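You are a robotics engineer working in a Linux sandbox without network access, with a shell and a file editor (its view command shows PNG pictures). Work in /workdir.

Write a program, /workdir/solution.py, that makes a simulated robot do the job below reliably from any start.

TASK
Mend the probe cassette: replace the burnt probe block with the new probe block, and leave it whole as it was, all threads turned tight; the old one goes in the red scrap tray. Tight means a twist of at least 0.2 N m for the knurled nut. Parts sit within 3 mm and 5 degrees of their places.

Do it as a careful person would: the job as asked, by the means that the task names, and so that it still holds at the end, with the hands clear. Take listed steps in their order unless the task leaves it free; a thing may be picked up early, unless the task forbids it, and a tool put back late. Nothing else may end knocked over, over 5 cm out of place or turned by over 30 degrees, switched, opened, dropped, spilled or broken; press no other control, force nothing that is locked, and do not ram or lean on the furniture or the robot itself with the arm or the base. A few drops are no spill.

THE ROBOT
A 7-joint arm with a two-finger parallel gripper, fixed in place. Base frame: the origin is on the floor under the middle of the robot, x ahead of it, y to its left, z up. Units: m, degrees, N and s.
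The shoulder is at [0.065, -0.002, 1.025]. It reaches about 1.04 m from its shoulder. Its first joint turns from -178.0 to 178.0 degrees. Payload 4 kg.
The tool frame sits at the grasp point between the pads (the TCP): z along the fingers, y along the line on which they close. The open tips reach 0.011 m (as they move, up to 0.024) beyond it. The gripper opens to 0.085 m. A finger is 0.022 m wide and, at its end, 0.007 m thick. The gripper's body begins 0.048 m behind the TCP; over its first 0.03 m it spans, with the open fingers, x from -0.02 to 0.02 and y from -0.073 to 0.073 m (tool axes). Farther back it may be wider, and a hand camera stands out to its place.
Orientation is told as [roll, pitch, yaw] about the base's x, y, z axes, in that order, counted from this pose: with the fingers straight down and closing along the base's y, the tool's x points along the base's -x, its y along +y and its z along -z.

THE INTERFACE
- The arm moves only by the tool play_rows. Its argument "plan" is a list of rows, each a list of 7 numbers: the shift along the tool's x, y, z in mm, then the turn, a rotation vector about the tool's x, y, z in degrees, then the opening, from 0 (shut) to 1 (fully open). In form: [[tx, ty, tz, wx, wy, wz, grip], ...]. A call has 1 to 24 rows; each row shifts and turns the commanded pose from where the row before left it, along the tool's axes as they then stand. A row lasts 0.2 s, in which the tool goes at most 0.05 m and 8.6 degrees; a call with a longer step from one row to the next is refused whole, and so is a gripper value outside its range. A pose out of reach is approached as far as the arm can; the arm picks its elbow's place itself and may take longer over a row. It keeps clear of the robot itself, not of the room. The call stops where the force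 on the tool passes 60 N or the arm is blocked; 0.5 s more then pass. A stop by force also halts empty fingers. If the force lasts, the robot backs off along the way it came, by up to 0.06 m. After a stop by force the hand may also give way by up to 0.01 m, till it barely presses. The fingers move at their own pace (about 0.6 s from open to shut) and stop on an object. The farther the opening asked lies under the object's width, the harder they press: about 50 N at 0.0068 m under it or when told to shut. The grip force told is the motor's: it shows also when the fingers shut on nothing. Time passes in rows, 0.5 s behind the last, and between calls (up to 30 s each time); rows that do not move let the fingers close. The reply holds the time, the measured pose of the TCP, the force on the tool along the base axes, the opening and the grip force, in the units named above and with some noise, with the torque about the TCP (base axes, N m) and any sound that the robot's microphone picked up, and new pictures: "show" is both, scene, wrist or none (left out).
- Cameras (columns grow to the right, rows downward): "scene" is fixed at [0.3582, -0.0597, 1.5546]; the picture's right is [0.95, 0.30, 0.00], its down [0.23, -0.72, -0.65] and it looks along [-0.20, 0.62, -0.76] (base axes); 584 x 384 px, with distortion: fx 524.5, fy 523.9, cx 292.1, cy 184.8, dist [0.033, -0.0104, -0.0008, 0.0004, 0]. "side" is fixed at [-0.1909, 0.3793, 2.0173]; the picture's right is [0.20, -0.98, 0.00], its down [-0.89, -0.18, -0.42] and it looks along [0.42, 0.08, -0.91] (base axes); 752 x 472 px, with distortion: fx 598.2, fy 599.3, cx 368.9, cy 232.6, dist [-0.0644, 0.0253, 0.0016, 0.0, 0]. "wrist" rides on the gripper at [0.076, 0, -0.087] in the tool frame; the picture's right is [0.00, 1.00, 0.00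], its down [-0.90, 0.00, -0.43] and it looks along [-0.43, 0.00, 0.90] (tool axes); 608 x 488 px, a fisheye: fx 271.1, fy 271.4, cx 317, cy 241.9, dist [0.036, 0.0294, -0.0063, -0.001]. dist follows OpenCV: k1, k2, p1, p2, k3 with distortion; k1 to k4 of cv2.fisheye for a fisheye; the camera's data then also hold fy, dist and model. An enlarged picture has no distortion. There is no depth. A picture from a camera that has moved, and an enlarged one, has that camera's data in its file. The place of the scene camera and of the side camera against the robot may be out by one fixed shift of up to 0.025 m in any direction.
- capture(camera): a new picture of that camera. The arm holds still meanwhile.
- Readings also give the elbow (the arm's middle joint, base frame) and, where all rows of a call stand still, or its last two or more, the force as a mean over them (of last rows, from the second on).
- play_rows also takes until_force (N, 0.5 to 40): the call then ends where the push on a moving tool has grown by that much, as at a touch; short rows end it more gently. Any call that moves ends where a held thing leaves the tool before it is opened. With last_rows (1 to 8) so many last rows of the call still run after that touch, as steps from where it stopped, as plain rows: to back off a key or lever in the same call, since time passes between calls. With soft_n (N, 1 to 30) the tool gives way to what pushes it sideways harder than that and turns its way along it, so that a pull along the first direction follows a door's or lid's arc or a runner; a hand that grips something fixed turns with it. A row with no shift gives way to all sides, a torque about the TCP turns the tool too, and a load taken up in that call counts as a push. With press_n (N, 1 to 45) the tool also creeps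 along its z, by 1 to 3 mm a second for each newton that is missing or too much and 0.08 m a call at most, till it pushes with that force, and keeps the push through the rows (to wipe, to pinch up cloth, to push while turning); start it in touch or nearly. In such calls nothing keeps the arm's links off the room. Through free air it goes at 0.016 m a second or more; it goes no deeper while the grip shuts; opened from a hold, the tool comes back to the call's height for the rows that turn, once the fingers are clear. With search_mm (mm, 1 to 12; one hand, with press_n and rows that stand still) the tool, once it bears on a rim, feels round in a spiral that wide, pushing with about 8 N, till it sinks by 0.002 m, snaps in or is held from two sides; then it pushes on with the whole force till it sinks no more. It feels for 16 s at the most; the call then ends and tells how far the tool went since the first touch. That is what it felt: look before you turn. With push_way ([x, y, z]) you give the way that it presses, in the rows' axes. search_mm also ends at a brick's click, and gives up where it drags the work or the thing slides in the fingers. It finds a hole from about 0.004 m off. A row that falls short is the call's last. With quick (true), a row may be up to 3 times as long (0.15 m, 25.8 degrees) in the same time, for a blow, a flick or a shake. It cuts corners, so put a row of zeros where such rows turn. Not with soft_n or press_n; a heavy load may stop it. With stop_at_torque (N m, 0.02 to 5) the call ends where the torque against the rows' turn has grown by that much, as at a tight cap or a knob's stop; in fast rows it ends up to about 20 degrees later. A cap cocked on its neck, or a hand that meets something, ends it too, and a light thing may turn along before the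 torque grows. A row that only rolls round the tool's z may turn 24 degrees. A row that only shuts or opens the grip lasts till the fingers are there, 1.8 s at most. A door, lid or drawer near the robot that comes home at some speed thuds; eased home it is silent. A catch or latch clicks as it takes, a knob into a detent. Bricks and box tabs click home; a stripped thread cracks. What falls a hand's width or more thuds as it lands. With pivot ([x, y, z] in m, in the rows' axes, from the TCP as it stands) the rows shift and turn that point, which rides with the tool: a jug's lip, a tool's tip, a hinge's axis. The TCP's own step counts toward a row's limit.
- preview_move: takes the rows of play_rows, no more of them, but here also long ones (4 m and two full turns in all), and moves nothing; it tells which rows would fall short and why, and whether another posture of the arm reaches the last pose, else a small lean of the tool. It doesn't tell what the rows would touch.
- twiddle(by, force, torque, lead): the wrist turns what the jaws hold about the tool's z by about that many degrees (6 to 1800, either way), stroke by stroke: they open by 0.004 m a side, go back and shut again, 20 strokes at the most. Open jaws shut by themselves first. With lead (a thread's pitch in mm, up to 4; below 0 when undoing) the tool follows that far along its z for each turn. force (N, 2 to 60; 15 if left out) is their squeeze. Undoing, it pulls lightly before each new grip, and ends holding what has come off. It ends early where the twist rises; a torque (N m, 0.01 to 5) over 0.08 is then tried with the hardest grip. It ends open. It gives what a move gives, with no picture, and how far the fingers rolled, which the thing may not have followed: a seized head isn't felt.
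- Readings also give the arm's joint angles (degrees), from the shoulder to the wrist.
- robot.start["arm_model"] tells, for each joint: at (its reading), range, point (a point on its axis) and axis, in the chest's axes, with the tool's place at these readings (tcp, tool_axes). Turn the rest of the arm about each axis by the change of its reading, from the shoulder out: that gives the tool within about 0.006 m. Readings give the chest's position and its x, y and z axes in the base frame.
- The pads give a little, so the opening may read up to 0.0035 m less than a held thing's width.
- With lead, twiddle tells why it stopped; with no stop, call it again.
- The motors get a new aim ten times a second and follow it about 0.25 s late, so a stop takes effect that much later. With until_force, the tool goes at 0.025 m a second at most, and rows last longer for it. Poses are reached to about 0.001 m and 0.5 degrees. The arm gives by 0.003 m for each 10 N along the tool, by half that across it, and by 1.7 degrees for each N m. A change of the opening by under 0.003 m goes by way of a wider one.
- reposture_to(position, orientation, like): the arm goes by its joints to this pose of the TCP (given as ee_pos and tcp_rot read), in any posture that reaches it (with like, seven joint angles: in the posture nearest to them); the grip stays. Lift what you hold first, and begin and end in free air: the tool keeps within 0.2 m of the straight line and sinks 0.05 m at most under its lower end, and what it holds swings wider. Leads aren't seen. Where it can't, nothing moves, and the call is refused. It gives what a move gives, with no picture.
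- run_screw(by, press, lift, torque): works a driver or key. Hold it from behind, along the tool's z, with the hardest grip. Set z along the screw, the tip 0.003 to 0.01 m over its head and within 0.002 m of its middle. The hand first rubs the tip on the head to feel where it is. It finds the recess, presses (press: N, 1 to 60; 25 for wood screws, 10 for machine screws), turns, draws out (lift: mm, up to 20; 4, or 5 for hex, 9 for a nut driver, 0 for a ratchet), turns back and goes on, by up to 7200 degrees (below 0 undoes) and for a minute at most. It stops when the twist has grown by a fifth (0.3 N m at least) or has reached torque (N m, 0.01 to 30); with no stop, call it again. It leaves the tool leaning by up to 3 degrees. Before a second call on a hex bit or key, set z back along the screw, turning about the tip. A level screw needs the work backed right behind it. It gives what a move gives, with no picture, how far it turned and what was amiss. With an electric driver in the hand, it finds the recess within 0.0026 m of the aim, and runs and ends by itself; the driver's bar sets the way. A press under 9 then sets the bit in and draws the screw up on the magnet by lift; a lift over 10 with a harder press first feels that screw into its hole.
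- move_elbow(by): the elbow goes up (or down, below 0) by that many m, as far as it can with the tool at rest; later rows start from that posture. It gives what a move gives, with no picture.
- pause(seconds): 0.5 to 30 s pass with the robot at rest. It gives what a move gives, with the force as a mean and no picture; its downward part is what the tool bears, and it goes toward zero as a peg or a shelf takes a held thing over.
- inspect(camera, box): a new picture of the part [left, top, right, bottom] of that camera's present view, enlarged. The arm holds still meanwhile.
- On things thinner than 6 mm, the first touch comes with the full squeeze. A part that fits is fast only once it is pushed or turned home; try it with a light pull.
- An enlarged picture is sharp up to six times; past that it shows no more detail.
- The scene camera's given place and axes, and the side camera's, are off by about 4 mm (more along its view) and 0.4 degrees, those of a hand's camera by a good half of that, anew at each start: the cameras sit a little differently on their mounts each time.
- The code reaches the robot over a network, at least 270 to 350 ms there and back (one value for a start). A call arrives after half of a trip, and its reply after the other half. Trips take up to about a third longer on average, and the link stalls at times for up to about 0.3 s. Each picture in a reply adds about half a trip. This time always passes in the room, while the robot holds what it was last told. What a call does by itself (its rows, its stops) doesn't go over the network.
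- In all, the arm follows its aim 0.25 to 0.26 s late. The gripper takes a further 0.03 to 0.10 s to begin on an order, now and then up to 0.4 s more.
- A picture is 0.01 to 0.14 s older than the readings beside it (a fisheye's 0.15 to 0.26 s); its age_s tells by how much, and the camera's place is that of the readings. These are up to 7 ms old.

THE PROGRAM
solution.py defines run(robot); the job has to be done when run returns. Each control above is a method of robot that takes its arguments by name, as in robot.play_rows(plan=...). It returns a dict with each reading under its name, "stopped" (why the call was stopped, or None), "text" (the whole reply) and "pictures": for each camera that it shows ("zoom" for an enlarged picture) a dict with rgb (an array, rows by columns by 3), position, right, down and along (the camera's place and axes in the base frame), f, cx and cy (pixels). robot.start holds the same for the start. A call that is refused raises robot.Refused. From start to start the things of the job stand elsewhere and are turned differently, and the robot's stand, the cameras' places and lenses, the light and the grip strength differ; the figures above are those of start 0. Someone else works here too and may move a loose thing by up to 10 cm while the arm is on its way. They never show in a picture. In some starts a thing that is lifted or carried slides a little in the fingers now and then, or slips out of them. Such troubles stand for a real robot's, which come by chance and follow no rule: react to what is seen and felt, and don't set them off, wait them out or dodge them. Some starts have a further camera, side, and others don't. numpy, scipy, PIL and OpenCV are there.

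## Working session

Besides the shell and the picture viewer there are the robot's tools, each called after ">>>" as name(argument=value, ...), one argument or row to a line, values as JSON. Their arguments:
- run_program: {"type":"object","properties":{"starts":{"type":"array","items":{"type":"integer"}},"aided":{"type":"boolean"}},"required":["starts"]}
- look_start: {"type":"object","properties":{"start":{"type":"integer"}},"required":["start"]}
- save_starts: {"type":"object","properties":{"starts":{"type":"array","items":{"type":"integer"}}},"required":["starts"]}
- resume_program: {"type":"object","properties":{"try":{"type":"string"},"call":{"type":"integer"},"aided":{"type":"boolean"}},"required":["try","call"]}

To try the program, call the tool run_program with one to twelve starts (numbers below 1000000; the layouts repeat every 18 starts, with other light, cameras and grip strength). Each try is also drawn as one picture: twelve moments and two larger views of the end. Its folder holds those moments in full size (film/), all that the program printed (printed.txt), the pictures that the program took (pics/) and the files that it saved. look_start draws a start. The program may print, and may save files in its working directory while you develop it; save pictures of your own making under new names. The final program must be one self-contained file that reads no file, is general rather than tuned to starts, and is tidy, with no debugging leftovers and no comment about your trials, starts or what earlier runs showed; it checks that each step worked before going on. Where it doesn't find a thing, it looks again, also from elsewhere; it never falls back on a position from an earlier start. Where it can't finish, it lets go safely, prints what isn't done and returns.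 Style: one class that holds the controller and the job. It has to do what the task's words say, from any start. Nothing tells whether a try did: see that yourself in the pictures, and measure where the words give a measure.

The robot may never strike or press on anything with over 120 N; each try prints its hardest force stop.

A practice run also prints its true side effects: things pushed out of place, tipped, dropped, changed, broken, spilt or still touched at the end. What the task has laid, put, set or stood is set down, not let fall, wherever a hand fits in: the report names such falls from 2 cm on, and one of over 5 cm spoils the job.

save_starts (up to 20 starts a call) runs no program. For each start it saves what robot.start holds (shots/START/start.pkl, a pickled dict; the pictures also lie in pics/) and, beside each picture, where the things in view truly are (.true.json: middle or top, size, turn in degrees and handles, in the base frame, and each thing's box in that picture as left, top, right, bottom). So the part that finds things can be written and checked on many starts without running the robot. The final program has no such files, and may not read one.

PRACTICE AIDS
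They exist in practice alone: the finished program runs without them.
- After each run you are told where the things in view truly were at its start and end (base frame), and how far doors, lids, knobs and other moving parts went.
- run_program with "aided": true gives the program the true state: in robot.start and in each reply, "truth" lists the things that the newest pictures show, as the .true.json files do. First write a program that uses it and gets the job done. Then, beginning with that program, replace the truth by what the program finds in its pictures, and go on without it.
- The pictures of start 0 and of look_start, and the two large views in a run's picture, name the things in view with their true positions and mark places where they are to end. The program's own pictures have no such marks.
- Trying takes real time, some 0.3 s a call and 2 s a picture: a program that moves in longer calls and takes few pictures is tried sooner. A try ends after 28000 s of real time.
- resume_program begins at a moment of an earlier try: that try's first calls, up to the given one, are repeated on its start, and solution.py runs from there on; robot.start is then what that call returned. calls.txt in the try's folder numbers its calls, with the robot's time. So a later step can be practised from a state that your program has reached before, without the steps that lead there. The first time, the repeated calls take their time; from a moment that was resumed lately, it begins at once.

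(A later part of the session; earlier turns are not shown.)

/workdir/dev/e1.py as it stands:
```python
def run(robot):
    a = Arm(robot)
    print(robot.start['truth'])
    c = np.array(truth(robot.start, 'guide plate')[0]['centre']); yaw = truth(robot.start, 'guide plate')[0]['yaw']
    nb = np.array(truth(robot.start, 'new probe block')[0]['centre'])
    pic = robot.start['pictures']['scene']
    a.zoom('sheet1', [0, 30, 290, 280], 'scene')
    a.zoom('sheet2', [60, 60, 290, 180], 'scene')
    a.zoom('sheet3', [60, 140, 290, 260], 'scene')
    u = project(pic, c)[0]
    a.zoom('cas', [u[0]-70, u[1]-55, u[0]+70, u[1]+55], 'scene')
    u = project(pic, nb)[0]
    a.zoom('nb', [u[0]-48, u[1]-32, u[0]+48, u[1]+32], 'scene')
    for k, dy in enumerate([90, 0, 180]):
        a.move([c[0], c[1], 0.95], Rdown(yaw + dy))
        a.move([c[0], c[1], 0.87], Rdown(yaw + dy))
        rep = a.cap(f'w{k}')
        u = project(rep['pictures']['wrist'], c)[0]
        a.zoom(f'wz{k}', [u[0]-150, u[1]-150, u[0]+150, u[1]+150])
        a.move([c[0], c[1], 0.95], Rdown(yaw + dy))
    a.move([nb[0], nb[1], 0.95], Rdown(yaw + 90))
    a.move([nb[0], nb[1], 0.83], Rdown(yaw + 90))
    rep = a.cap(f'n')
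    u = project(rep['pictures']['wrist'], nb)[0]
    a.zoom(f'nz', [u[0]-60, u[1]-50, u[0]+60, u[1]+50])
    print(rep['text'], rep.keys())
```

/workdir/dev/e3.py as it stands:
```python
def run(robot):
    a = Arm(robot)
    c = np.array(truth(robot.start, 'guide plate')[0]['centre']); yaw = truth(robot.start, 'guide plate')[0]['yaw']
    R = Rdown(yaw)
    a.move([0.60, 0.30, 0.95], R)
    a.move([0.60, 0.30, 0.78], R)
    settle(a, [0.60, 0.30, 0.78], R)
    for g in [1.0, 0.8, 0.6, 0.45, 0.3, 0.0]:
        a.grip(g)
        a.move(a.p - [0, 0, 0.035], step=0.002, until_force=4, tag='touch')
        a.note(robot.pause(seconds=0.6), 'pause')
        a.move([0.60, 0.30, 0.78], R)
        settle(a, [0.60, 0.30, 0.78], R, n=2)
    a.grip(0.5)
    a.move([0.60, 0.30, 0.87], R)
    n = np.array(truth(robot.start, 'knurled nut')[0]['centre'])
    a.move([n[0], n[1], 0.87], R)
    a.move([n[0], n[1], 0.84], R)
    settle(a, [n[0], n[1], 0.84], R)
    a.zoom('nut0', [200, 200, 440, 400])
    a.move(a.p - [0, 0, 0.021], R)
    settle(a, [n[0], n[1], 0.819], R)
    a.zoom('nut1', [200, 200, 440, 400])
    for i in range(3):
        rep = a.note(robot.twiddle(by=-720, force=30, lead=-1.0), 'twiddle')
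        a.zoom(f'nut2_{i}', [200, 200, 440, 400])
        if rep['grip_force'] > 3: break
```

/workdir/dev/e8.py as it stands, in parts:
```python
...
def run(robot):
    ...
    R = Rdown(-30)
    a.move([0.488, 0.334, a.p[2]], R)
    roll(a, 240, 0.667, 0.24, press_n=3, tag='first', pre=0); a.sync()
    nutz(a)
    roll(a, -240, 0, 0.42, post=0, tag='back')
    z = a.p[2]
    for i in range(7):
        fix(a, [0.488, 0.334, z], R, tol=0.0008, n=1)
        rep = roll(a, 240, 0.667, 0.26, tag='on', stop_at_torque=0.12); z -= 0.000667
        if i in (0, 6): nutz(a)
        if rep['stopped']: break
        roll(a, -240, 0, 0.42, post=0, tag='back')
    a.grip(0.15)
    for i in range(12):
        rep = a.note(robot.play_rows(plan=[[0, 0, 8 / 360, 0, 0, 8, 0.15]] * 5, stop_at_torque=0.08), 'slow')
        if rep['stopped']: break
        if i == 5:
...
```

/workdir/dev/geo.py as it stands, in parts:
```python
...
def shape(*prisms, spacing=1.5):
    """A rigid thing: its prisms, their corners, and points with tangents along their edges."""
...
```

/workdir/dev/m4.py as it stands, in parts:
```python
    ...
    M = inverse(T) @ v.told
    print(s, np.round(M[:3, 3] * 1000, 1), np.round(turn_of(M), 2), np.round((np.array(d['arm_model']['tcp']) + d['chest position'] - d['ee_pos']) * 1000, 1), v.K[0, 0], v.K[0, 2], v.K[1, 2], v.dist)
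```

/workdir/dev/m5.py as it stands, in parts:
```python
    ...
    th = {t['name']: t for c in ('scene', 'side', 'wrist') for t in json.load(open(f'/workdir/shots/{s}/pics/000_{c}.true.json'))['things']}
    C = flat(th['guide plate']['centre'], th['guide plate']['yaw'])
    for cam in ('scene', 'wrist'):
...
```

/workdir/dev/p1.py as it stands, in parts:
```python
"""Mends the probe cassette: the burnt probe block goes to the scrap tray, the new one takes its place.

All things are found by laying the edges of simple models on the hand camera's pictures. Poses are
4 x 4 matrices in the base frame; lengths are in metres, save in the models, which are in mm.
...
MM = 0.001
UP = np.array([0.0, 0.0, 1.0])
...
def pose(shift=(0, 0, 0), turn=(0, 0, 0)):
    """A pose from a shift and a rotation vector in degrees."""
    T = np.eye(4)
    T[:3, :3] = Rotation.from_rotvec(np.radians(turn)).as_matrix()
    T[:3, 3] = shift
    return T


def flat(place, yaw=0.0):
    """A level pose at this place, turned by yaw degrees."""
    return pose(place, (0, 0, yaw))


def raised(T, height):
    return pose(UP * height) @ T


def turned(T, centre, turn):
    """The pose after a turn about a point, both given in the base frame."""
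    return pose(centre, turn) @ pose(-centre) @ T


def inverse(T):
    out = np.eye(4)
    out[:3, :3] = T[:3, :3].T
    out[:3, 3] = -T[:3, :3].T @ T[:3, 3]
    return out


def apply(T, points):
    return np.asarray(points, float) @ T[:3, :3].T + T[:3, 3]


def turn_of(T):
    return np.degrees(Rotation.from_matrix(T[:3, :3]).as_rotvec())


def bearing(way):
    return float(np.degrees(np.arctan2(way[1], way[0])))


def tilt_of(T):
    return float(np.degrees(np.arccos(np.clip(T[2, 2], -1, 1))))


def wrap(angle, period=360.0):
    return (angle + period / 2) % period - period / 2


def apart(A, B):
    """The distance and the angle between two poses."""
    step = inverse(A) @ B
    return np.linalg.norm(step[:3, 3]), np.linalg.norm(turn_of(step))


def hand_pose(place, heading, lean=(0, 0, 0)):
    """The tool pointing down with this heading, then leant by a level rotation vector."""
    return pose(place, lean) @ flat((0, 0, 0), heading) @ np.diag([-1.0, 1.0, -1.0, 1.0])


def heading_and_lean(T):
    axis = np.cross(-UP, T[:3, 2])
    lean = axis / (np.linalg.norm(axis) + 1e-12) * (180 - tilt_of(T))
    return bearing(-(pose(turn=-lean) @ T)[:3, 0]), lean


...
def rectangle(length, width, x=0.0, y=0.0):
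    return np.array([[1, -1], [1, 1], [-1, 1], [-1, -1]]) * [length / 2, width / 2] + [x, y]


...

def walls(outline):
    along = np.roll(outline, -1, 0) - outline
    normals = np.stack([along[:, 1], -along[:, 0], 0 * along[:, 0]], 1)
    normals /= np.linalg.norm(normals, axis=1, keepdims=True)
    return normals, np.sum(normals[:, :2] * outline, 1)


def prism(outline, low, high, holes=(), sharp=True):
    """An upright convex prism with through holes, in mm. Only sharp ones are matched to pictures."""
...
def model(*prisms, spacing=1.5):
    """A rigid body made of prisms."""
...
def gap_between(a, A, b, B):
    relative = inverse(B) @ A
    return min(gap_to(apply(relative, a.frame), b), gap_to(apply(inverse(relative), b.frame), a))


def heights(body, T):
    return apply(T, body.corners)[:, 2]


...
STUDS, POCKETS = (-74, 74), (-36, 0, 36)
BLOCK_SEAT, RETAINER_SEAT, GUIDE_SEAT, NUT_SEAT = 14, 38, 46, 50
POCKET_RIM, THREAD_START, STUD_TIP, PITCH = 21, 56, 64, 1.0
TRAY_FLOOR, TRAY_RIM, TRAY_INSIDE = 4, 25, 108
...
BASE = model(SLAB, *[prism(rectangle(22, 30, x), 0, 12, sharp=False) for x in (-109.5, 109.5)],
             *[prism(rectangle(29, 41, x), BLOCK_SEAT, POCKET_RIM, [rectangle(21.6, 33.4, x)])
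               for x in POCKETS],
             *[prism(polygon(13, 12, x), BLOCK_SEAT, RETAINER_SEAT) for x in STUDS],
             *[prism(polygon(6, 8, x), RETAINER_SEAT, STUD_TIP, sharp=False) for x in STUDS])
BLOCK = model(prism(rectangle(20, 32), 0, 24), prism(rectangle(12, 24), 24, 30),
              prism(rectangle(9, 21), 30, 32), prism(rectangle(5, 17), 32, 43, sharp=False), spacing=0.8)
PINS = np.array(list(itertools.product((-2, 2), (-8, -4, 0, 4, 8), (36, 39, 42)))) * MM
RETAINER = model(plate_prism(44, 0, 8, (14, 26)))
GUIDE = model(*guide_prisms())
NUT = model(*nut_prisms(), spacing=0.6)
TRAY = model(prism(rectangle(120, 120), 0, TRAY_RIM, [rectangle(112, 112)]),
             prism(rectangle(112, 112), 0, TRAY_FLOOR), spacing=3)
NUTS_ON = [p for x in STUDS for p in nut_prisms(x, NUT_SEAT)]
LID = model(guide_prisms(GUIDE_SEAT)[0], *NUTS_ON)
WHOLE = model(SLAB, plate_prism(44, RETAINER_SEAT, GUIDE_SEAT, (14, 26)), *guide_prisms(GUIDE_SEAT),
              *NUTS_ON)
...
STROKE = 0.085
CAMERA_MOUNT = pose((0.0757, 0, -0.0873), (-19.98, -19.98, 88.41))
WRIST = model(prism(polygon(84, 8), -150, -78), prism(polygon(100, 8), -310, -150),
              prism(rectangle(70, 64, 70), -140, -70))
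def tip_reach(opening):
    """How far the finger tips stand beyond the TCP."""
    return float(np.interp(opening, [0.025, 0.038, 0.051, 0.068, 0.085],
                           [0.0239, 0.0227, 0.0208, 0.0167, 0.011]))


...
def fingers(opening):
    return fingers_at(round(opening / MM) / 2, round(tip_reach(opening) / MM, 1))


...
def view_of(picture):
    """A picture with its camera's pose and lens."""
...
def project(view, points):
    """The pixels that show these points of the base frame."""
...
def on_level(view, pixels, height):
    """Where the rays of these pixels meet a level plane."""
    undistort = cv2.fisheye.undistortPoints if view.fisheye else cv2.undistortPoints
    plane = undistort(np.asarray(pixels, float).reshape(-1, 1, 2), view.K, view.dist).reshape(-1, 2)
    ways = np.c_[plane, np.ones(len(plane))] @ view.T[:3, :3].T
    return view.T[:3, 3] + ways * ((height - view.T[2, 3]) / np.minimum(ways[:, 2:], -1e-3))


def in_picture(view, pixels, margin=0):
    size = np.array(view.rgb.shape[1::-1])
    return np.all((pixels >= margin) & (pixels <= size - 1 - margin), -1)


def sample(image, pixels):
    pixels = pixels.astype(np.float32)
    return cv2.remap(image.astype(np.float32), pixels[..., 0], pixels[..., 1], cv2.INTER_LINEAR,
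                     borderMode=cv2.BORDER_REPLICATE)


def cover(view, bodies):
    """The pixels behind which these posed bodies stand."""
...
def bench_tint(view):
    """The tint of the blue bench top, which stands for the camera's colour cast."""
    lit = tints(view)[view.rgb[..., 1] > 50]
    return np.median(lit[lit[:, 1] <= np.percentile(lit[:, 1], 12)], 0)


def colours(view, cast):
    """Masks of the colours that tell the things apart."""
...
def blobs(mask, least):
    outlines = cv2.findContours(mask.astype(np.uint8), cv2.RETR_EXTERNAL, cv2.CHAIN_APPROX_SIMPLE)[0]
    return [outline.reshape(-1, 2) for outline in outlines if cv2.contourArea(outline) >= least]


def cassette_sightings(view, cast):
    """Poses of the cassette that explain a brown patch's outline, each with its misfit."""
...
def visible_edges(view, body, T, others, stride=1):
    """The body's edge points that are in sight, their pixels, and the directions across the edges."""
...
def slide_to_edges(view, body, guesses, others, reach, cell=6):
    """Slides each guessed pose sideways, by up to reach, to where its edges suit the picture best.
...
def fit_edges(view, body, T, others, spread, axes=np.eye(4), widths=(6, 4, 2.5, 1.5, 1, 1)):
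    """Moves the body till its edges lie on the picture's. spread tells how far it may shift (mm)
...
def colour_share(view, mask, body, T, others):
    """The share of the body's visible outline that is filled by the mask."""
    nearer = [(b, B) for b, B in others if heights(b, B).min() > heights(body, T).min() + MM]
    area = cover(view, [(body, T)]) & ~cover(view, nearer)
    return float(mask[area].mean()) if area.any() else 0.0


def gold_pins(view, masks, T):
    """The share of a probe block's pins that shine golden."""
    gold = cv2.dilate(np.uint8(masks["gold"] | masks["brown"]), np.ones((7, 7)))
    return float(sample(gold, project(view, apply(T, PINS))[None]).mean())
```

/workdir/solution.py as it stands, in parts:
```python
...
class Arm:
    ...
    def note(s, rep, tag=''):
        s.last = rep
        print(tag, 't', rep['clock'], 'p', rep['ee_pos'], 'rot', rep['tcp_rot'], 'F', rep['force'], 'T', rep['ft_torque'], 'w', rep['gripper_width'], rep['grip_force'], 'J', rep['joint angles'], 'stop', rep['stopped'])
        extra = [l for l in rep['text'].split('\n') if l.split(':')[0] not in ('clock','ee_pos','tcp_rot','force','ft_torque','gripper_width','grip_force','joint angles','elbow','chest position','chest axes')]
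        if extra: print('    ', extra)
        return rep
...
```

View /tmp/a.png

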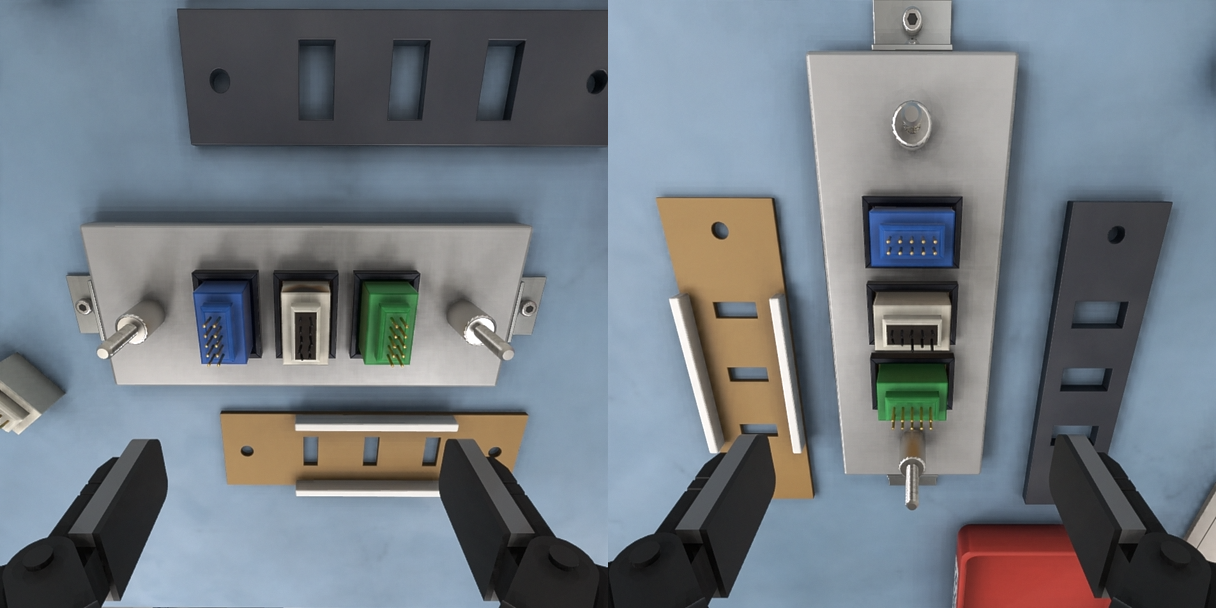

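```bash
cd /workdir; python - <<'E'
import re
s = open('dev/p1.py').read()
s = s.replace('''TRAY = model(prism(rectangle(120, 120), 0, TRAY_RIM, [rectangle(112, 112)]),
             prism(rectangle(112, 112), 0, TRAY_FLOOR), spacing=3)''', '''TRAY = model(prism(cut_square(119.5, 5), 0, TRAY_RIM - 0.5, [cut_square(112, 3)]),
             prism(rectangle(113, 113), 0, TRAY_FLOOR, sharp=False), spacing=3)''')
s = s.replace('''def walls(outline):''', '''def cut_square(side, cut):
    a, b = side / 2, side / 2 - cut
    return np.array([[a, -b], [a, b], [b, a], [-b, a], [-a, b], [-a, -b], [-b, -a], [b, -a]])


def walls(outline):''')
s = s.replace('''PINS = np.array(list(itertools.product((-2, 2), (-8, -4, 0, 4, 8), (36, 39, 42)))) * MM
''', '')
s = s[:s.index('def gold_pins')] + '''def crown_light(view, T):
    """How bright a probe block's top is against its shoulder. A burnt block's top is black."""
    crown = list(itertools.product((-3.5, 0, 3.5), (-9, -6, -2, 2, 6, 9), [32]))
    shoulder = [(x, y, 24) for x in (-8, 0, 8) for y in (-14, -7, 0, 7, 14) if abs(x) == 8 or abs(y) == 14]
    light = [np.median(sample(view.rgb.max(2), project(view, apply(T, np.array(points) * MM))[None]))
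             for points in (crown, shoulder)]
    return light[0] / (light[1] + 1)
'''
open('dev/p1.py', 'w').write(s)
E
cat > dev/p2.py <<'E'


# ---------------------------------------------------------------- the things of the job

SEAT, SCRAP, ASIDE = "in its place", "in the scrap tray", "aside"
UPRIGHT, ON_SIDE, ON_END, INVERTED = RESTS = [
    pose(turn=turn) for turn in ((0, 0, 0), (0, -90, 0), (90, 0, 0), (180, 0, 0))]
FREE, FLAT, HELD = (3, 3, 3, 6, 6, 4), (3, 3, 0.01, 0.01, 0.01, 4), (3, 1, 3, 1, 6, 1)


def grips_of(sides, height, bites, leans):
    """Ways to hold a part: across each (bearing, width) of sides, the tips a bite past that height."""
    return [Record(width=width * MM, cost=rank * 0.6 + abs(lean) / 200,
                   tool=hand_pose((0, 0, height * MM), heading) @ pose(turn=(0, lean, 0))
                   @ pose((0, 0, bite * MM - tip_reach(width * MM))))
            for (heading, width), (rank, bite), lean in itertools.product(sides, enumerate(bites), leans)]


def thing(name, body, colour, period=180, seat=(0, 0), clear=0, grips=()):
    """A thing of the job. period is its symmetry in degrees; seat is its x and z in the cassette, and
    clear the height from which it is free of it. at is its pose while known and at rest."""
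    return Record(name=name, body=body, colour=colour, period=period, grips=grips, at=None, last=None,
                  seat=pose((seat[0] * MM, 0, seat[1] * MM)), rise=(clear - seat[1] + 4) * MM)


def block_at(name, x):
    sides = [(0, 32), (180, 32), (90, 20), (-90, 20)]
    return thing(name, BLOCK, "pale", 180, (x, BLOCK_SEAT), POCKET_RIM,
                 grips_of(sides, 17, (7, 4, 1), range(-180, 180, 10)))


def nut_at(x):
    sides = [(heading, 25.1) for heading in range(0, 360, 30)]
    return thing("knurled nut", NUT, "gold", 30, (x, THREAD_START), STUD_TIP,
                 grips_of(sides, 12.5, (8, 4, 1), range(-180, 180, 10)))


def plate_at(name, body, colour, width, z, bite):
    return thing(name, body, colour, 180, (0, z), STUD_TIP,
                 grips_of([(0, width), (180, width)], 4, (bite, bite - 2), (0, -10, 10)))


def rest_of(T):
    """The resting attitude that is nearest to this pose."""
    return max(RESTS, key=lambda rest: rest[2, :3] @ T[2, :3])


def resting(body, attitude, centre, level):
    """The body in this attitude, standing on the level, with its centre over the given point."""
    T = pose(centre - apply(attitude, body.centre)) @ attitude
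    return raised(T, level - heights(body, T).min())


def twins(part, T):
    """The poses in which the part looks the same."""
    return [T @ flat((0, 0, 0), yaw) for yaw in range(0, 360, part.period)]


class Mender:
    """The controller and the job."""

    CELL, CELLS = 4 * MM, 300
    SWING = 240
    NUT_WIDTH, NUT_OPEN = 25.1 * MM, 36 * MM
    TIGHT, LEAST_TIGHT = 0.36, 0.25

    def __init__(self, robot):
        self.robot, self.held, self.hold = robot, None, None
        self.note(robot.start)
        self.order = STROKE
        arm = robot.start["arm_model"]
        joints, tcp = np.array(arm["point"]), np.array(arm["tcp"])
        self.shoulder = robot.start["chest position"] + joints[1] @ np.array(robot.start["chest axes"])
        self.arm_length = np.linalg.norm(joints[3] - joints[1]) + np.linalg.norm(joints[5] - joints[3])
        self.hand_length = np.linalg.norm(tcp - joints[5])
        self.lens = view_of(robot.start["pictures"]["wrist"])
        self.mount, self.cast = inverse(self.tool) @ self.lens.T, bench_tint(self.lens)
        self.bench = self.ground = self.clutter = self.corner = None

        self.base = thing("cassette", BASE, "pale")
        self.tray = thing("scrap tray", TRAY, "red", 90)
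        self.new = block_at("new probe block", 0)
        self.blocks = [block_at("old probe block", x) for x in POCKETS]
        self.retainer = plate_at("retainer plate", RETAINER, "dark", 44, RETAINER_SEAT, 2.5)
        self.guide = plate_at("guide plate", GUIDE, "brown", 52, GUIDE_SEAT, 2.2)
        self.nuts = [nut_at(x) for x in STUDS]
        self.things = [self.base, self.tray, self.new, *self.blocks, self.retainer, self.guide, *self.nuts]
        self.burnt = None

    # ------------------------------------------------------------ the job

    def work(self):
        first, second = self.nuts
        steps = [("find the cassette, the new block and the tray", self.survey),
                 ("take the first nut off", lambda: self.bring(first, ASIDE)),
                 ("take the second nut off", lambda: self.bring(second, ASIDE)),
                 ("take the guide plate off", lambda: self.bring(self.guide, ASIDE)),
                 ("take the retainer plate off", lambda: self.bring(self.retainer, ASIDE)),
                 ("tell the burnt block", self.examine_cassette),
                 ("put the burnt block in the tray", lambda: self.bring(self.burnt, SCRAP)),
                 ("seat the new block", lambda: self.bring(self.new, SEAT)),
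                 ("put the retainer plate back", lambda: self.bring(self.retainer, SEAT)),
                 ("put the guide plate back", lambda: self.bring(self.guide, SEAT)),
                 ("tighten the first nut", lambda: self.fasten(first)),
                 ("tighten the second nut", lambda: self.fasten(second)),
                 ("check the whole", self.final_check)]
        try:
            while steps:
                steps[0][1]()
                print("done:", steps.pop(0)[0])
        except (RuntimeError, self.robot.Refused) as trouble:
            print(f"Stopped: {trouble}. Not done: {'; '.join(name for name, _ in steps)}.")
        try:
            self.stand_clear()
        except (RuntimeError, self.robot.Refused) as trouble:
            print(f"The hand could not be cleared: {trouble}.")

    def survey(self):
        self.find_cassette()
        self.calibrate()
        for part in (*self.blocks, self.retainer, self.guide, *self.nuts):
            part.at = part.last = self.base.at @ part.seat
        for nut in self.nuts:
            nut.at = raised(nut.at, (NUT_SEAT - THREAD_START) * MM)
        self.corner = self.base.at[:3, 3] - np.array([1, 1, 0]) * self.CELL * self.CELLS / 2
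        self.ground = np.zeros((self.CELLS, self.CELLS), np.int8)
        self.seek(self.tray)
        self.seek(self.new)

    def examine_cassette(self):
        """Measures the opened cassette again and tells which of its blocks is burnt."""
        along = min(twins(self.base, self.base.at), key=lambda T: abs(self.twist(hand_pose(T[:3, 3], bearing(T[:, 0])))))
        centre = apply(self.base.at, BASE.centre)
        for turn in (0, 90, -90):
            self.go(self.viewpoint(centre, 0.12, bearing(along[:, 0]) + turn))
            view = self.look(centre, 0.115)
            found, support = fit_edges(view, BASE, self.base.at, self.in_sight(self.base), FLAT)
            lights = [crown_light(view, found @ block.seat) for block in self.blocks]
            if support > 0.6 and min(lights) < 0.6 * np.median(lights):
                self.base.at = found
                for block in self.blocks:
                    block.at = block.last = found @ block.seat
                self.burnt = self.blocks[int(np.argmin(lights))]
                self.burnt.name, self.new.seat = "burnt probe block", self.burnt.seat
                return
        raise RuntimeError("no block of the cassette looks burnt")

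    def fasten(self, nut):
        for _ in range(4):
            self.bring(nut, SEAT)
            tight = self.screw_down(nut)
            if self.measure(nut) and tight and abs(self.on_stud(nut) - NUT_SEAT) < 2:
                return
        raise RuntimeError("a nut does not turn tight")

    def final_check(self):
        self.go(self.viewpoint(apply(self.base.at, WHOLE.centre), 0.16, self.home(self.base.at) + 45))
        if not all(self.measure(part) and self.lies(part, SEAT) for part in (self.guide, *self.nuts)):
            raise RuntimeError("the cassette does not look whole")
        self.seek(self.tray)
        self.measure(self.burnt)
        self.bring(self.burnt, SCRAP)

    def stand_clear(self):
        """Sets down whatever is held and lifts the open hand away."""
        if self.held:
            self.lower(self.tool[2, 3] - self.bench, 4 * MM)
            self.held = None
            self.set_fingers(self.opening + 0.012)
        if self.bench is not None:
            self.move(raised(self.over(self.tool), 0.02))
        self.set_fingers(STROKE)

    # ------------------------------------------------------------ moving

    def note(self, reply):
        """Takes in a reply's readings, and notices when the held part has gone."""
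        self.reading, self.opening, self.settled = reply, reply["gripper_width"], False
        self.tool = np.eye(4)
        self.tool[:3, :3] = Rotation.from_euler("xyz", reply["tcp_rot"], degrees=True).as_matrix() * [-1, 1, -1]
        self.tool[:3, 3] = reply["ee_pos"]
        if self.held and self.opening < self.order + 3 * MM:
            print(f"the {self.held.name} slipped out of the fingers")
            self.held.last, self.held = self.tool @ self.hold, None

    def play(self, steps, rest=0, **options):
        """Plays steps (a shift in mm and a turn each), then still rows. Tells whether all of them ran."""
        grip = float(np.clip(self.order / STROKE, 0, 1))
        plan = [[*map(float, step), grip] for step in [*steps, *np.zeros((rest, 6))]]
        for first in range(0, len(plan), 24):
            self.note(self.robot.play_rows(plan=plan[first:first + 24], **options))
            if self.reading["stopped"]:
                return False
        return True

    def set_fingers(self, opening):
        self.order = opening
        self.play([], rest=1)

    def home(self, T):
        """The heading at which the last joint stands in the middle of its range."""
        return bearing(self.shoulder - T[:3, 3])

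    def twist(self, T):
        """About what the last joint reads with the tool at this pose."""
        return wrap(heading_and_lean(T)[0] - self.home(T))

    def stretch(self, T):
        """How far the wrist would be from the shoulder, less the arm's length."""
        return np.linalg.norm(T[:3, 3] - T[:3, 2] * self.hand_length - self.shoulder) - self.arm_length

    def reaches(self, T):
        return -0.42 < self.stretch(T) < -0.006 and abs(self.twist(T)) < 155

    def move(self, *goals, rest=0, **options):
        """Moves along straight lines from the measured pose, turning the way that the last joint allows."""
        here, steps = self.tool, []
        joint = self.reading["joint angles"][-1]
        twist = joint + wrap(self.twist(here) - joint)
        for goal in goals:
            (heading, lean), end_lean = heading_and_lean(here), heading_and_lean(goal)[1]
            turn = self.twist(goal) - twist + wrap(self.home(goal) - self.home(here))
            start, way = here[:3, 3], goal[:3, 3] - here[:3, 3]
            count = int(max(np.linalg.norm(way) / 0.035, (abs(turn) + np.linalg.norm(end_lean - lean)) / 8)) + 1
            for share in np.arange(1, count + 1) / count:
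                there = hand_pose(start + way * share, heading + turn * share, lean + (end_lean - lean) * share)
                step, here = inverse(here) @ there, there
                steps.append([*step[:3, 3] / MM, *turn_of(step)])
            twist = self.twist(goal)
        return self.play(steps, rest, **options)

    def shift(self, way, step=0.035, **options):
        count = int(np.linalg.norm(way) / step) + 1
        return self.play([[*way @ self.tool[:3, :3] / MM / count, 0, 0, 0]] * count, **options)

    def lower(self, depth, step, force=4):
        """Goes straight down by depth, or till something is touched."""
        return depth < MM / 2 or self.shift(-UP * depth, step, until_force=force)

    def align(self, goal, within=0.35 * MM):
        """Brings the tool to a nearby pose as exactly as the arm allows."""
        distance, angle = apart(self.tool, goal)
        if distance > 3 * MM or angle > 0.6:
            self.move(goal, rest=1)
        for _ in range(4):
            error = goal[:3, 3] - self.tool[:3, 3]
            if np.linalg.norm(error) < within:
                break
            self.shift(0.7 * error)

    def hand_bodies(self, T, opening):
        load = [(self.held.body, T @ self.hold)] if self.held else []
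        return [(fingers(opening), T), *load]

    def over(self, T, load=()):
        """The tool pose, lifted so that the hand and its load pass over all that is on the bench."""
        if self.bench is None:
            return T
        top = max([self.bench + STUD_TIP * MM] + [heights(*body).max() for body in self.standing()])
        bodies = [*self.hand_bodies(T, self.NUT_WIDTH), (WRIST, T), *load]
        return raised(T, max(0, top + 0.01 - min(heights(*body).min() for body in bodies)))

    def travel(self, goal):
        """Goes up, across and down to a pose. Tells whether the hand got there with its load."""
        load = self.held
        path = [self.over(self.tool), self.over(goal), goal]
        distance, angle = apart(self.tool, goal)
        if distance > 3 * MM or angle > 1:
            self.move(*[T for T, before in zip(path, [self.tool] + path) if max(apart(T, before)) > 1e-4], rest=2)
        return self.held is load and apart(self.tool, goal)[0] < 0.01

    def go(self, goal):
        """Travels with the fingers wide open, in another posture of the arm if need be."""
        if not self.held and self.order != STROKE:
            self.move(self.over(self.tool))
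            self.order = STROKE
        if self.travel(goal):
            return
        self.shift(UP * 0.03)
        rotation = Rotation.from_matrix(goal[:3, :3] * [-1, 1, -1]).as_euler("xyz", degrees=True)
        self.note(self.robot.reposture_to(position=raised(goal, 0.03)[:3, 3].tolist(), orientation=rotation.tolist()))
        if not self.travel(goal):
            raise RuntimeError("the arm does not get to its goal")

    def viewpoint(self, target, depth, heading, lean=0, aside=0.0):
        """A tool pose from which the hand camera sees the target past the fingers, depth beyond the
        TCP. The hand leans outward as far as the arm's reach needs it."""
        ahead = self.mount[0, 3] - (depth - self.mount[2, 3]) * np.tan(np.radians(10))
        T = hand_pose(target, heading) @ pose(turn=(0, lean, 0)) @ pose((-ahead, -aside, -depth))
        axis = np.cross(target - self.shoulder, UP)
        for _ in range(12):
            if self.stretch(T) < -0.02:
                break
            T = turned(T, target, 4 * axis / np.linalg.norm(axis))
        return T

    # ------------------------------------------------------------ seeing

    def picture(self, call, **arguments):
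        if not self.settled:
            self.play([], rest=3)
            self.settled = True
        view = view_of(*call(camera="wrist", **arguments)["pictures"].values())
        view.tool, view.T = self.tool, self.tool @ self.mount
        return view

    def capture(self):
        return self.picture(self.robot.capture)

    def look(self, centre, half):
        """An enlarged picture of all within half of the centre."""
        self.lens.T = self.tool @ self.mount
        size = np.array(self.lens.rgb.shape[1::-1])
        reach = np.clip(np.arctan2(half, np.linalg.norm(centre - self.lens.T[:3, 3])) * self.lens.K[0, 0], 30, 200)
        middle = project(self.lens, centre)[0].clip(reach + 1, size - reach - 2)
        return self.picture(self.robot.inspect, box=[int(v) for v in (*middle - reach, *middle + reach)])

    def standing(self, but=None):
        return [(part.body, part.at) for part in self.things if part.at is not None and part is not but]

    def in_sight(self, but=None):
        """All bodies that may hide something."""
        hand = self.hand_bodies(self.tool, self.opening)
        return self.standing(but) + (hand[:1] if but is self.held else hand)

    def lookouts(self):
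        """Sets of pictures in which to search for the cassette: those of the start, then new ones."""
        yield [view_of(picture) for picture in self.robot.start["pictures"].values()]
        height, facing = self.robot.start["ee_pos"][2], self.home(self.tool) + 180
        for turn in (0, -40, 40, -80, 80, -120, 120):
            place = apply(flat([*self.shoulder[:2], height], facing + turn), (0.45, 0, 0))
            if self.travel(hand_pose(place, facing + turn + 180)):
                yield [self.capture(), view_of(self.robot.capture(camera="scene")["pictures"]["scene"])]

    def sightings(self, views):
        found = [entry for view in views for entry in cassette_sightings(view, bench_tint(view))]
        return [T for misfit, T in sorted(found, key=lambda entry: entry[0])
                if misfit < 0.04 and np.linalg.norm(T[:3, 3] - self.shoulder) < self.arm_length + 0.25]

    def see_whole(self, guess, reach):
        """The closed cassette's pose as the hand camera shows it, and that picture."""
        centre, others = apply(guess, WHOLE.centre), self.in_sight()
        view = self.look(centre, 0.115)
        guesses = [turned(raised(guess, up), centre, (0, 0, yaw)) for yaw in (-3, 0, 3) for up in (-0.008, 0, 0.008)]
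        fits = [fit_edges(view, WHOLE, T, others, FREE) for T in slide_to_edges(view, WHOLE, guesses, others, reach)[:4]]
        found, support = max(fits, key=lambda fit: fit[1], default=(None, 0))
        return (found if support > 0.6 else None), view

    def find_cassette(self):
        for views in self.lookouts():
            for guess in self.sightings(views)[:2]:
                centre = apply(guess, LID.centre)
                if not self.travel(self.viewpoint(centre, max(0.23, self.tool[2, 3] - centre[2]), self.home(guess))):
                    continue
                view = self.capture()
                self.cast = bench_tint(view)
                for closer in self.sightings([view])[:2]:
                    found = self.see_whole(closer, 0.02)[0]
                    if found is not None:
                        self.base.at = flat(found[:3, 3], bearing(found[:, 0]))
                        return
        raise RuntimeError("the cassette is not to be seen")

    def calibrate(self):
        """Sees the cassette from several sides, and so finds both its pose and the camera's on the hand."""
        start, self.base.at = self.base.at, None
        centre, home, seen = apply(start, LID.centre), self.home(start), []
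        for turn, depth, lean, aside in ((-90, 0.11, 20, 0.03), (-90, 0.12, -20, -0.03), (0, 0.11, 0, 0),
                                         (90, 0.17, 0, 0.04), (90, 0.11, 20, -0.03), (90, 0.12, -20, 0)):
            self.go(self.viewpoint(centre, depth, home + turn, lean, aside))
            found, view = self.see_whole(start, 0.03)
            if found is not None:
                seen.append((view.tool, apply(inverse(view.T) @ found, WHOLE.corners)))
        if len(seen) < 4:
            raise RuntimeError("the cassette cannot be measured")

        def unknowns(x):
            return self.mount @ pose(x[:3] * MM, x[3:6]), start @ flat(x[6:9] * MM, x[9])

        def misfit(x):
            mount, cassette = unknowns(x)
            pairs = [(apply(inverse(tool @ mount) @ cassette, WHOLE.corners), points) for tool, points in seen]
            angles = [(a[:, :2] / a[:, 2:] - b[:, :2] / b[:, 2:]).ravel() for a, b in pairs]
            return np.r_[np.concatenate(angles) / 0.002, x[:3] / 3, x[3:6] / 0.5]

        self.mount, self.base.at = unknowns(least_squares(misfit, np.zeros(10), loss="soft_l1").x)
        self.bench = self.base.at[2, 3]

    def recognise(self, view, part, guesses, reach, spread=FREE, axes=np.eye(4), tries=4):
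        """The part's pose in the picture, found from these guesses; None if it is not there."""
        others, mask = self.in_sight(part), colours(view, self.cast)[part.colour]
        best, least = None, 0.62
        for guess in slide_to_edges(view, part.body, guesses, others, reach)[:tries]:
            found, support = fit_edges(view, part.body, guess, others, spread, axes)
            if support > least:
                support *= min(1, colour_share(view, mask, part.body, found, others) / 0.5)
            if support > least:
                best, least = found, support
        return best

    def keep(self, view, part, found):
        """Notes where a part was seen; if it stands on the bench or in its seat, exactly level there."""
        if abs(found[2, 2]) < 0.7:
            found = max(twins(part, found), key=lambda T: T[2, :2].max())
        elif part.last is not None:
            found = min(twins(part, found), key=lambda T: apart(T, part.last)[1])
        attitude = rest_of(found)
        lean = turn_of(found @ inverse(attitude))
        attitude = flat((0, 0, 0), bearing((found @ inverse(attitude))[:, 0])) @ attitude
        low = heights(part.body, found).min()
        if apart(pose(found[:3, 3]) @ attitude, found)[1] < 4 and abs(low - self.bench) < 2.5 * MM:
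            level = resting(part.body, attitude, apply(found, part.body.centre), self.bench)
            found = fit_edges(view, part.body, level, self.in_sight(part), FLAT, widths=(4, 2.5, 1.5, 1))[0]
        part.at = part.last = found

    def measure(self, part):
        """Looks at a part where it is believed to be. If it is not there, its place is unknown."""
        if part.at is None:
            return False
        centre, radius = apply(part.at, part.body.centre), part.body.radius
        view = self.look(centre, 1.2 * radius + 0.015)
        guesses = [turned(part.at, centre, (0, 0, yaw)) for yaw in np.arange(-15, 16, 3)]
        found = self.recognise(view, part, guesses, 0.5 * radius + 0.004)
        part.at = None
        if found is not None:
            self.keep(view, part, found)
        return found is not None

    def stations(self, part):
        """Viewpoints for a search: over where the part was last, then round about the cassette."""
        offsets = [(0, 0), (-0.2, 0), (0.2, 0), (0, 0), (-0.35, 0), (0.35, 0)]
        targets = [apply(self.base.at, (x, y, 0)) for x, y in offsets]
        if part.last is not None:
            targets[:0] = [np.array([*part.last[:2, 3], self.bench])] * 2
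        for target, turn in zip(targets, itertools.cycle((0, 90, -90))):
            yield self.viewpoint(target, 0.24, self.home(flat(target)) + turn)

    def leads(self, view, part):
        """Places where a patch of the part's colour and size shows, nearest to its last place first."""
        alike = [(other.body, other.at) for other in self.things if other.at is not None and other.colour == part.colour]
        known = cv2.dilate(np.uint8(cover(view, alike + self.hand_bodies(self.tool, self.opening))), np.ones((5, 5)))
        mask = cv2.morphologyEx(np.uint8(colours(view, self.cast)[part.colour] & (known == 0)), cv2.MORPH_OPEN, np.ones((3, 3)))
        footprint, places = np.prod(np.ptp(part.body.corners, axis=0)[:2]), []
        for outline in blobs(mask, 20):
            points = on_level(view, outline, self.bench + part.body.centre[2])
            middle = np.array([*cv2.minAreaRect(points[:, :2].astype(np.float32))[0], points[0, 2]])
            if (0.2 < cv2.contourArea(points[:, :2].astype(np.float32)) / footprint < 4
                    and self.clutter[self.cell_of(middle)] < part.body.radius + 0.015
                    and np.linalg.norm(middle - self.base.at[:3, 3]) < 0.55):
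                places.append(middle)
        near = (self.base.at if part.last is None else part.last)[:3, 3]
        return sorted(places, key=lambda place: np.linalg.norm(place - near))[:3]

    def identify(self, part, place, reach, attitudes):
        """Looks closely at a place for the part, lying in any of these attitudes at any yaw."""
        body = part.body
        view = self.look(place, 1.1 * body.radius + reach)
        levels = [self.bench]
        if np.linalg.norm(place - self.base.at[:3, 3]) < BASE.radius + 0.03:
            levels += [self.bench + z * MM for z in (BLOCK_SEAT, 32, NUT_SEAT)]
        guesses = []
        for attitude, level in itertools.product(attitudes, levels):
            height = apply(resting(body, attitude, place, level), body.centre)[2]
            centre = on_level(view, project(view, place), height)[0]
            period = part.period if abs(attitude[2, 2]) > 0.99 else 360
            guesses += [resting(body, flat((0, 0, 0), yaw) @ attitude, centre, level)
                        for yaw in np.arange(0, period, 3 if body.radius > 0.05 else 7.5)]
        found = self.recognise(view, part, guesses, reach, tries=12)
        if found is None or (part is self.new and found[2, 2] > 0.9 and crown_light(view, found) < 0.4):
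            return False
        self.keep(view, part, found)
        return True

    def seek(self, part):
        """Finds a part whose place is unknown, from one viewpoint after another."""
        part.at = None
        attitudes = RESTS if part.body.radius < 0.05 else [UPRIGHT]
        for station in self.stations(part):
            if self.held:
                if not self.travel(station):
                    continue
            else:
                self.go(station)
            view = self.capture()
            self.chart(view)
            for place in self.leads(view, part):
                if self.identify(part, place, 0.4 * part.body.radius + 0.008, attitudes):
                    return
            if part.last is not None:
                place = np.array([*apply(part.last, part.body.centre)[:2], self.bench + 0.025])
                if self.identify(part, place, 0.04, attitudes):
                    return
        raise RuntimeError(f"the {part.name} is not to be found")

    # ------------------------------------------------------------ the chart of the bench

    def cell_of(self, points):
        cells = np.rint((points - self.corner)[..., :2] / self.CELL).astype(int).clip(0, self.CELLS - 1)
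        return cells[..., 0], cells[..., 1]

    def cell_places(self, stride=1):
        index = np.arange(0, self.CELLS, stride)
        return self.corner + np.stack(np.meshgrid(index, index, [0], indexing="ij"), -1)[:, :, 0] * self.CELL

    def chart(self, view):
        """Notes where bare bench shows (1) and where something unknown does (-1)."""
        places, eye = self.cell_places(), view.T[:3, 3]
        pixels = project(view, places).reshape(self.CELLS, self.CELLS, 2)
        known = cv2.dilate(np.uint8(cover(view, self.in_sight())), np.ones((7, 7)))
        bare = cv2.medianBlur(np.uint8(colours(view, self.cast)["bench"]), 5)
        seen = (in_picture(view, pixels) & (sample(known, pixels) == 0)
                & (np.linalg.norm(pixels - view.K[:2, 2], axis=2) < 0.46 * view.rgb.shape[1])
                & (np.linalg.norm(places - eye, axis=2) < 1.7 * (eye[2] - self.bench)))
        self.ground[seen] = np.where(sample(bare, pixels) > 0.5, 1, -1)[seen]
        self.ground[self.footprints()] = 0
        inner, outer = (cv2.distanceTransform(np.uint8(mask), cv2.DIST_L2, 5) for mask in (self.ground < 0, self.ground >= 0))
        self.clutter = (inner - outer) * self.CELL

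    def footprints(self, but=None):
        mask = np.zeros(self.ground.shape, np.uint8)
        for body, T in self.standing(but):
            cells = np.stack(self.cell_of(apply(T, body.corners))[::-1], 1).astype(np.int32)
            cv2.fillConvexPoly(mask, cv2.convexHull(cells), 1)
        return mask > 0

    def free_places(self, part, attitude):
        """Poses on bare bench where the part can be set down with room around it, best first."""
        room = cv2.distanceTransform(np.uint8((self.ground > 0) & ~self.footprints(part)), cv2.DIST_L2, 5) * self.CELL
        body, places = part.body, self.cell_places(4).reshape(-1, 3)
        if body.radius < 0.05:
            yaws, room = range(0, 360, 30), room[self.cell_of(places)] - body.radius
        else:
            yaws = [bearing(self.base.at[:, 0])]
            outline = apply(flat((0, 0, 0), yaws[0]), body.frame[::3])
            room = room[self.cell_of(places[:, None] + outline)].min(1)
        out = np.linalg.norm((places - self.shoulder)[:, :2], axis=1)
        cost = (np.linalg.norm(places - part.last[:3, 3], axis=1) + 4 * (0.045 - room).clip(0)
                + 2 * (out - self.arm_length + 0.14).clip(0) + 2 * (0.4 - out).clip(0))
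        best = [i for i in np.argsort(cost) if room[i] > 0.02][:16]
        return [(cost[i] * 20, resting(body, flat((0, 0, 0), yaw) @ attitude, places[i], self.bench))
                for i in best for yaw in yaws]

    # ------------------------------------------------------------ planning

    def strain(self, T):
        """What speaks against a tool pose: lean, twist, stretch, and the hand over unknown things,
        which are taken to rise steeply from their borders."""
        corners = apply(T, np.vstack([WRIST.corners, fingers(0.05).corners]))
        intrusion = (2 * self.clutter[self.cell_of(corners)] - corners[:, 2] + self.bench).max()
        return ((180 - tilt_of(T)) / 10 + (self.twist(T) / 120) ** 2
                + max(0, self.stretch(T) + 0.035) * 100 + max(0, intrusion + 0.04) * 100)

    def opening_for(self, part, at, grip):
        """How wide the fingers can open round the part at this pose; None if the hand does not fit."""
        T = at @ grip.tool
        if not (self.reaches(T) and self.reaches(raised(self.over(T, [(part.body, at)]), 0.01))):
            return None
        if min(heights(body, T).min() for body in (fingers(grip.width), WRIST)) < self.bench + MM:
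            return None
        near = [(body, B) for body, B in self.standing(part)
                if np.linalg.norm(apply(B, body.centre) - T[:3, 3]) < body.radius + 0.15]
        for opening in (grip.width + 0.014, grip.width + 0.008):
            if all(gap_between(hand, T, *other) > 1.2 * MM
                   for hand in (fingers(opening), fingers(grip.width), WRIST) for other in near):
                return opening
        return None

    def aims(self, part, where):
        """Sets of (cost, pose) to which the part may be taken, each with the lean allowed there: first
        those that end the errand, then places on the bench, from which it can be gripped anew."""
        if where == SEAT:
            seat = self.base.at @ part.seat
            yield SEAT, 21, [(0, T) for T in (twins(part, seat) if part.body.radius < 0.05 else [seat])]
        if where == SCRAP:
            yield SCRAP, 35, [(np.hypot(x, y) / 15, self.tray.at @ flat(np.array([x, y, TRAY_FLOOR]) * MM, yaw))
                              for x, y in itertools.product((0, -20, 20), repeat=2) for yaw in range(0, 360, 30)]
        for attitude in RESTS if part.body.radius < 0.05 else [UPRIGHT]:
            yield ASIDE, 61, self.free_places(part, attitude)

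    def best_aim(self, part, grip, lean, goals):
        if goals and 180 - tilt_of(goals[0][1] @ grip.tool) < lean:
            goals = [(cost, T) for cost, T in goals if self.reaches(T @ grip.tool)]
            for _, goal in sorted(goals, key=lambda entry: entry[0] + self.strain(entry[1] @ grip.tool))[:30]:
                opening = self.opening_for(part, goal, grip)
                if opening:
                    return goal, opening
        return None

    def choose_grip(self, part, where):
        """The best grip with which the part can be both taken and brought on its way."""
        steep = 5 if self.on_stud(part) else 61
        grips = [grip for grip in part.grips
                 if 180 - tilt_of(part.at @ grip.tool) < steep and abs((part.at @ grip.tool)[2, 1]) < 0.6]
        grips.sort(key=lambda grip: grip.cost + self.strain(part.at @ grip.tool) + 5 * abs((part.at @ grip.tool)[2, 1]))
        openings = functools.lru_cache(None)(lambda index: self.opening_for(part, part.at, grips[index]))
        for _, lean, goals in self.aims(part, where):
            for index, grip in enumerate(grips):
                if goals and 180 - tilt_of(goals[0][1] @ grip.tool) < lean and openings(index):
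                    if self.best_aim(part, grip, lean, goals):
                        return grip, openings(index)
        raise RuntimeError(f"the {part.name} cannot be gripped where it lies")

    def choose_goal(self, part, where):
        grip = Record(tool=inverse(self.hold), width=self.opening)
        for kind, lean, goals in self.aims(part, where):
            aim = self.best_aim(part, grip, lean, goals)
            if aim:
                return kind, *aim
        raise RuntimeError(f"there is no place for the {part.name}")

    def on_stud(self, part):
        """The height in mm at which a nut sits on its stud; 0 if it does not."""
        if part.body is not NUT or part.at is None or tilt_of(part.at) > 8:
            return 0
        offset = apply(inverse(self.base.at @ part.seat), part.at[:3, 3]) / MM
        return THREAD_START + offset[2] if np.hypot(*offset[:2]) < 3 and -10 < offset[2] < 3 else 0

    def lies(self, part, where):
        """Whether the part was last seen where it should be."""
        if part.at is None or tilt_of(part.at) > 5:
            return False
        if where == ASIDE:
            return part.at[2, 3] < self.bench + 2 * MM and gap_between(part.body, part.at, BASE, self.base.at) > 0.01
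        if where == SCRAP:
            inside = apply(inverse(self.tray.at), apply(part.at, part.body.corners)) / MM
            return np.abs(inside[:, :2]).max() < TRAY_INSIDE / 2 + 3 and inside[:, 2].min() < TRAY_FLOOR + 4
        if part.body is NUT:
            return self.on_stud(part) > 0
        return any(np.all(np.array(apart(T, self.base.at @ part.seat)) < (2.5 * MM, 4)) for T in twins(part, part.at))

    # ------------------------------------------------------------ handling

    def bring(self, part, where):
        """Takes the part there, however often it has to be found or gripped anew."""
        for _ in range(12):
            if part.at is None:
                self.seek(part)
            if where == SCRAP and self.tray.at is None:
                self.seek(self.tray)
            if self.lies(part, where):
                return
            if self.pick(part, where):
                self.put(part, where)
        raise RuntimeError(f"the {part.name} does not get {where}")

    def above(self, part, at, T, margin):
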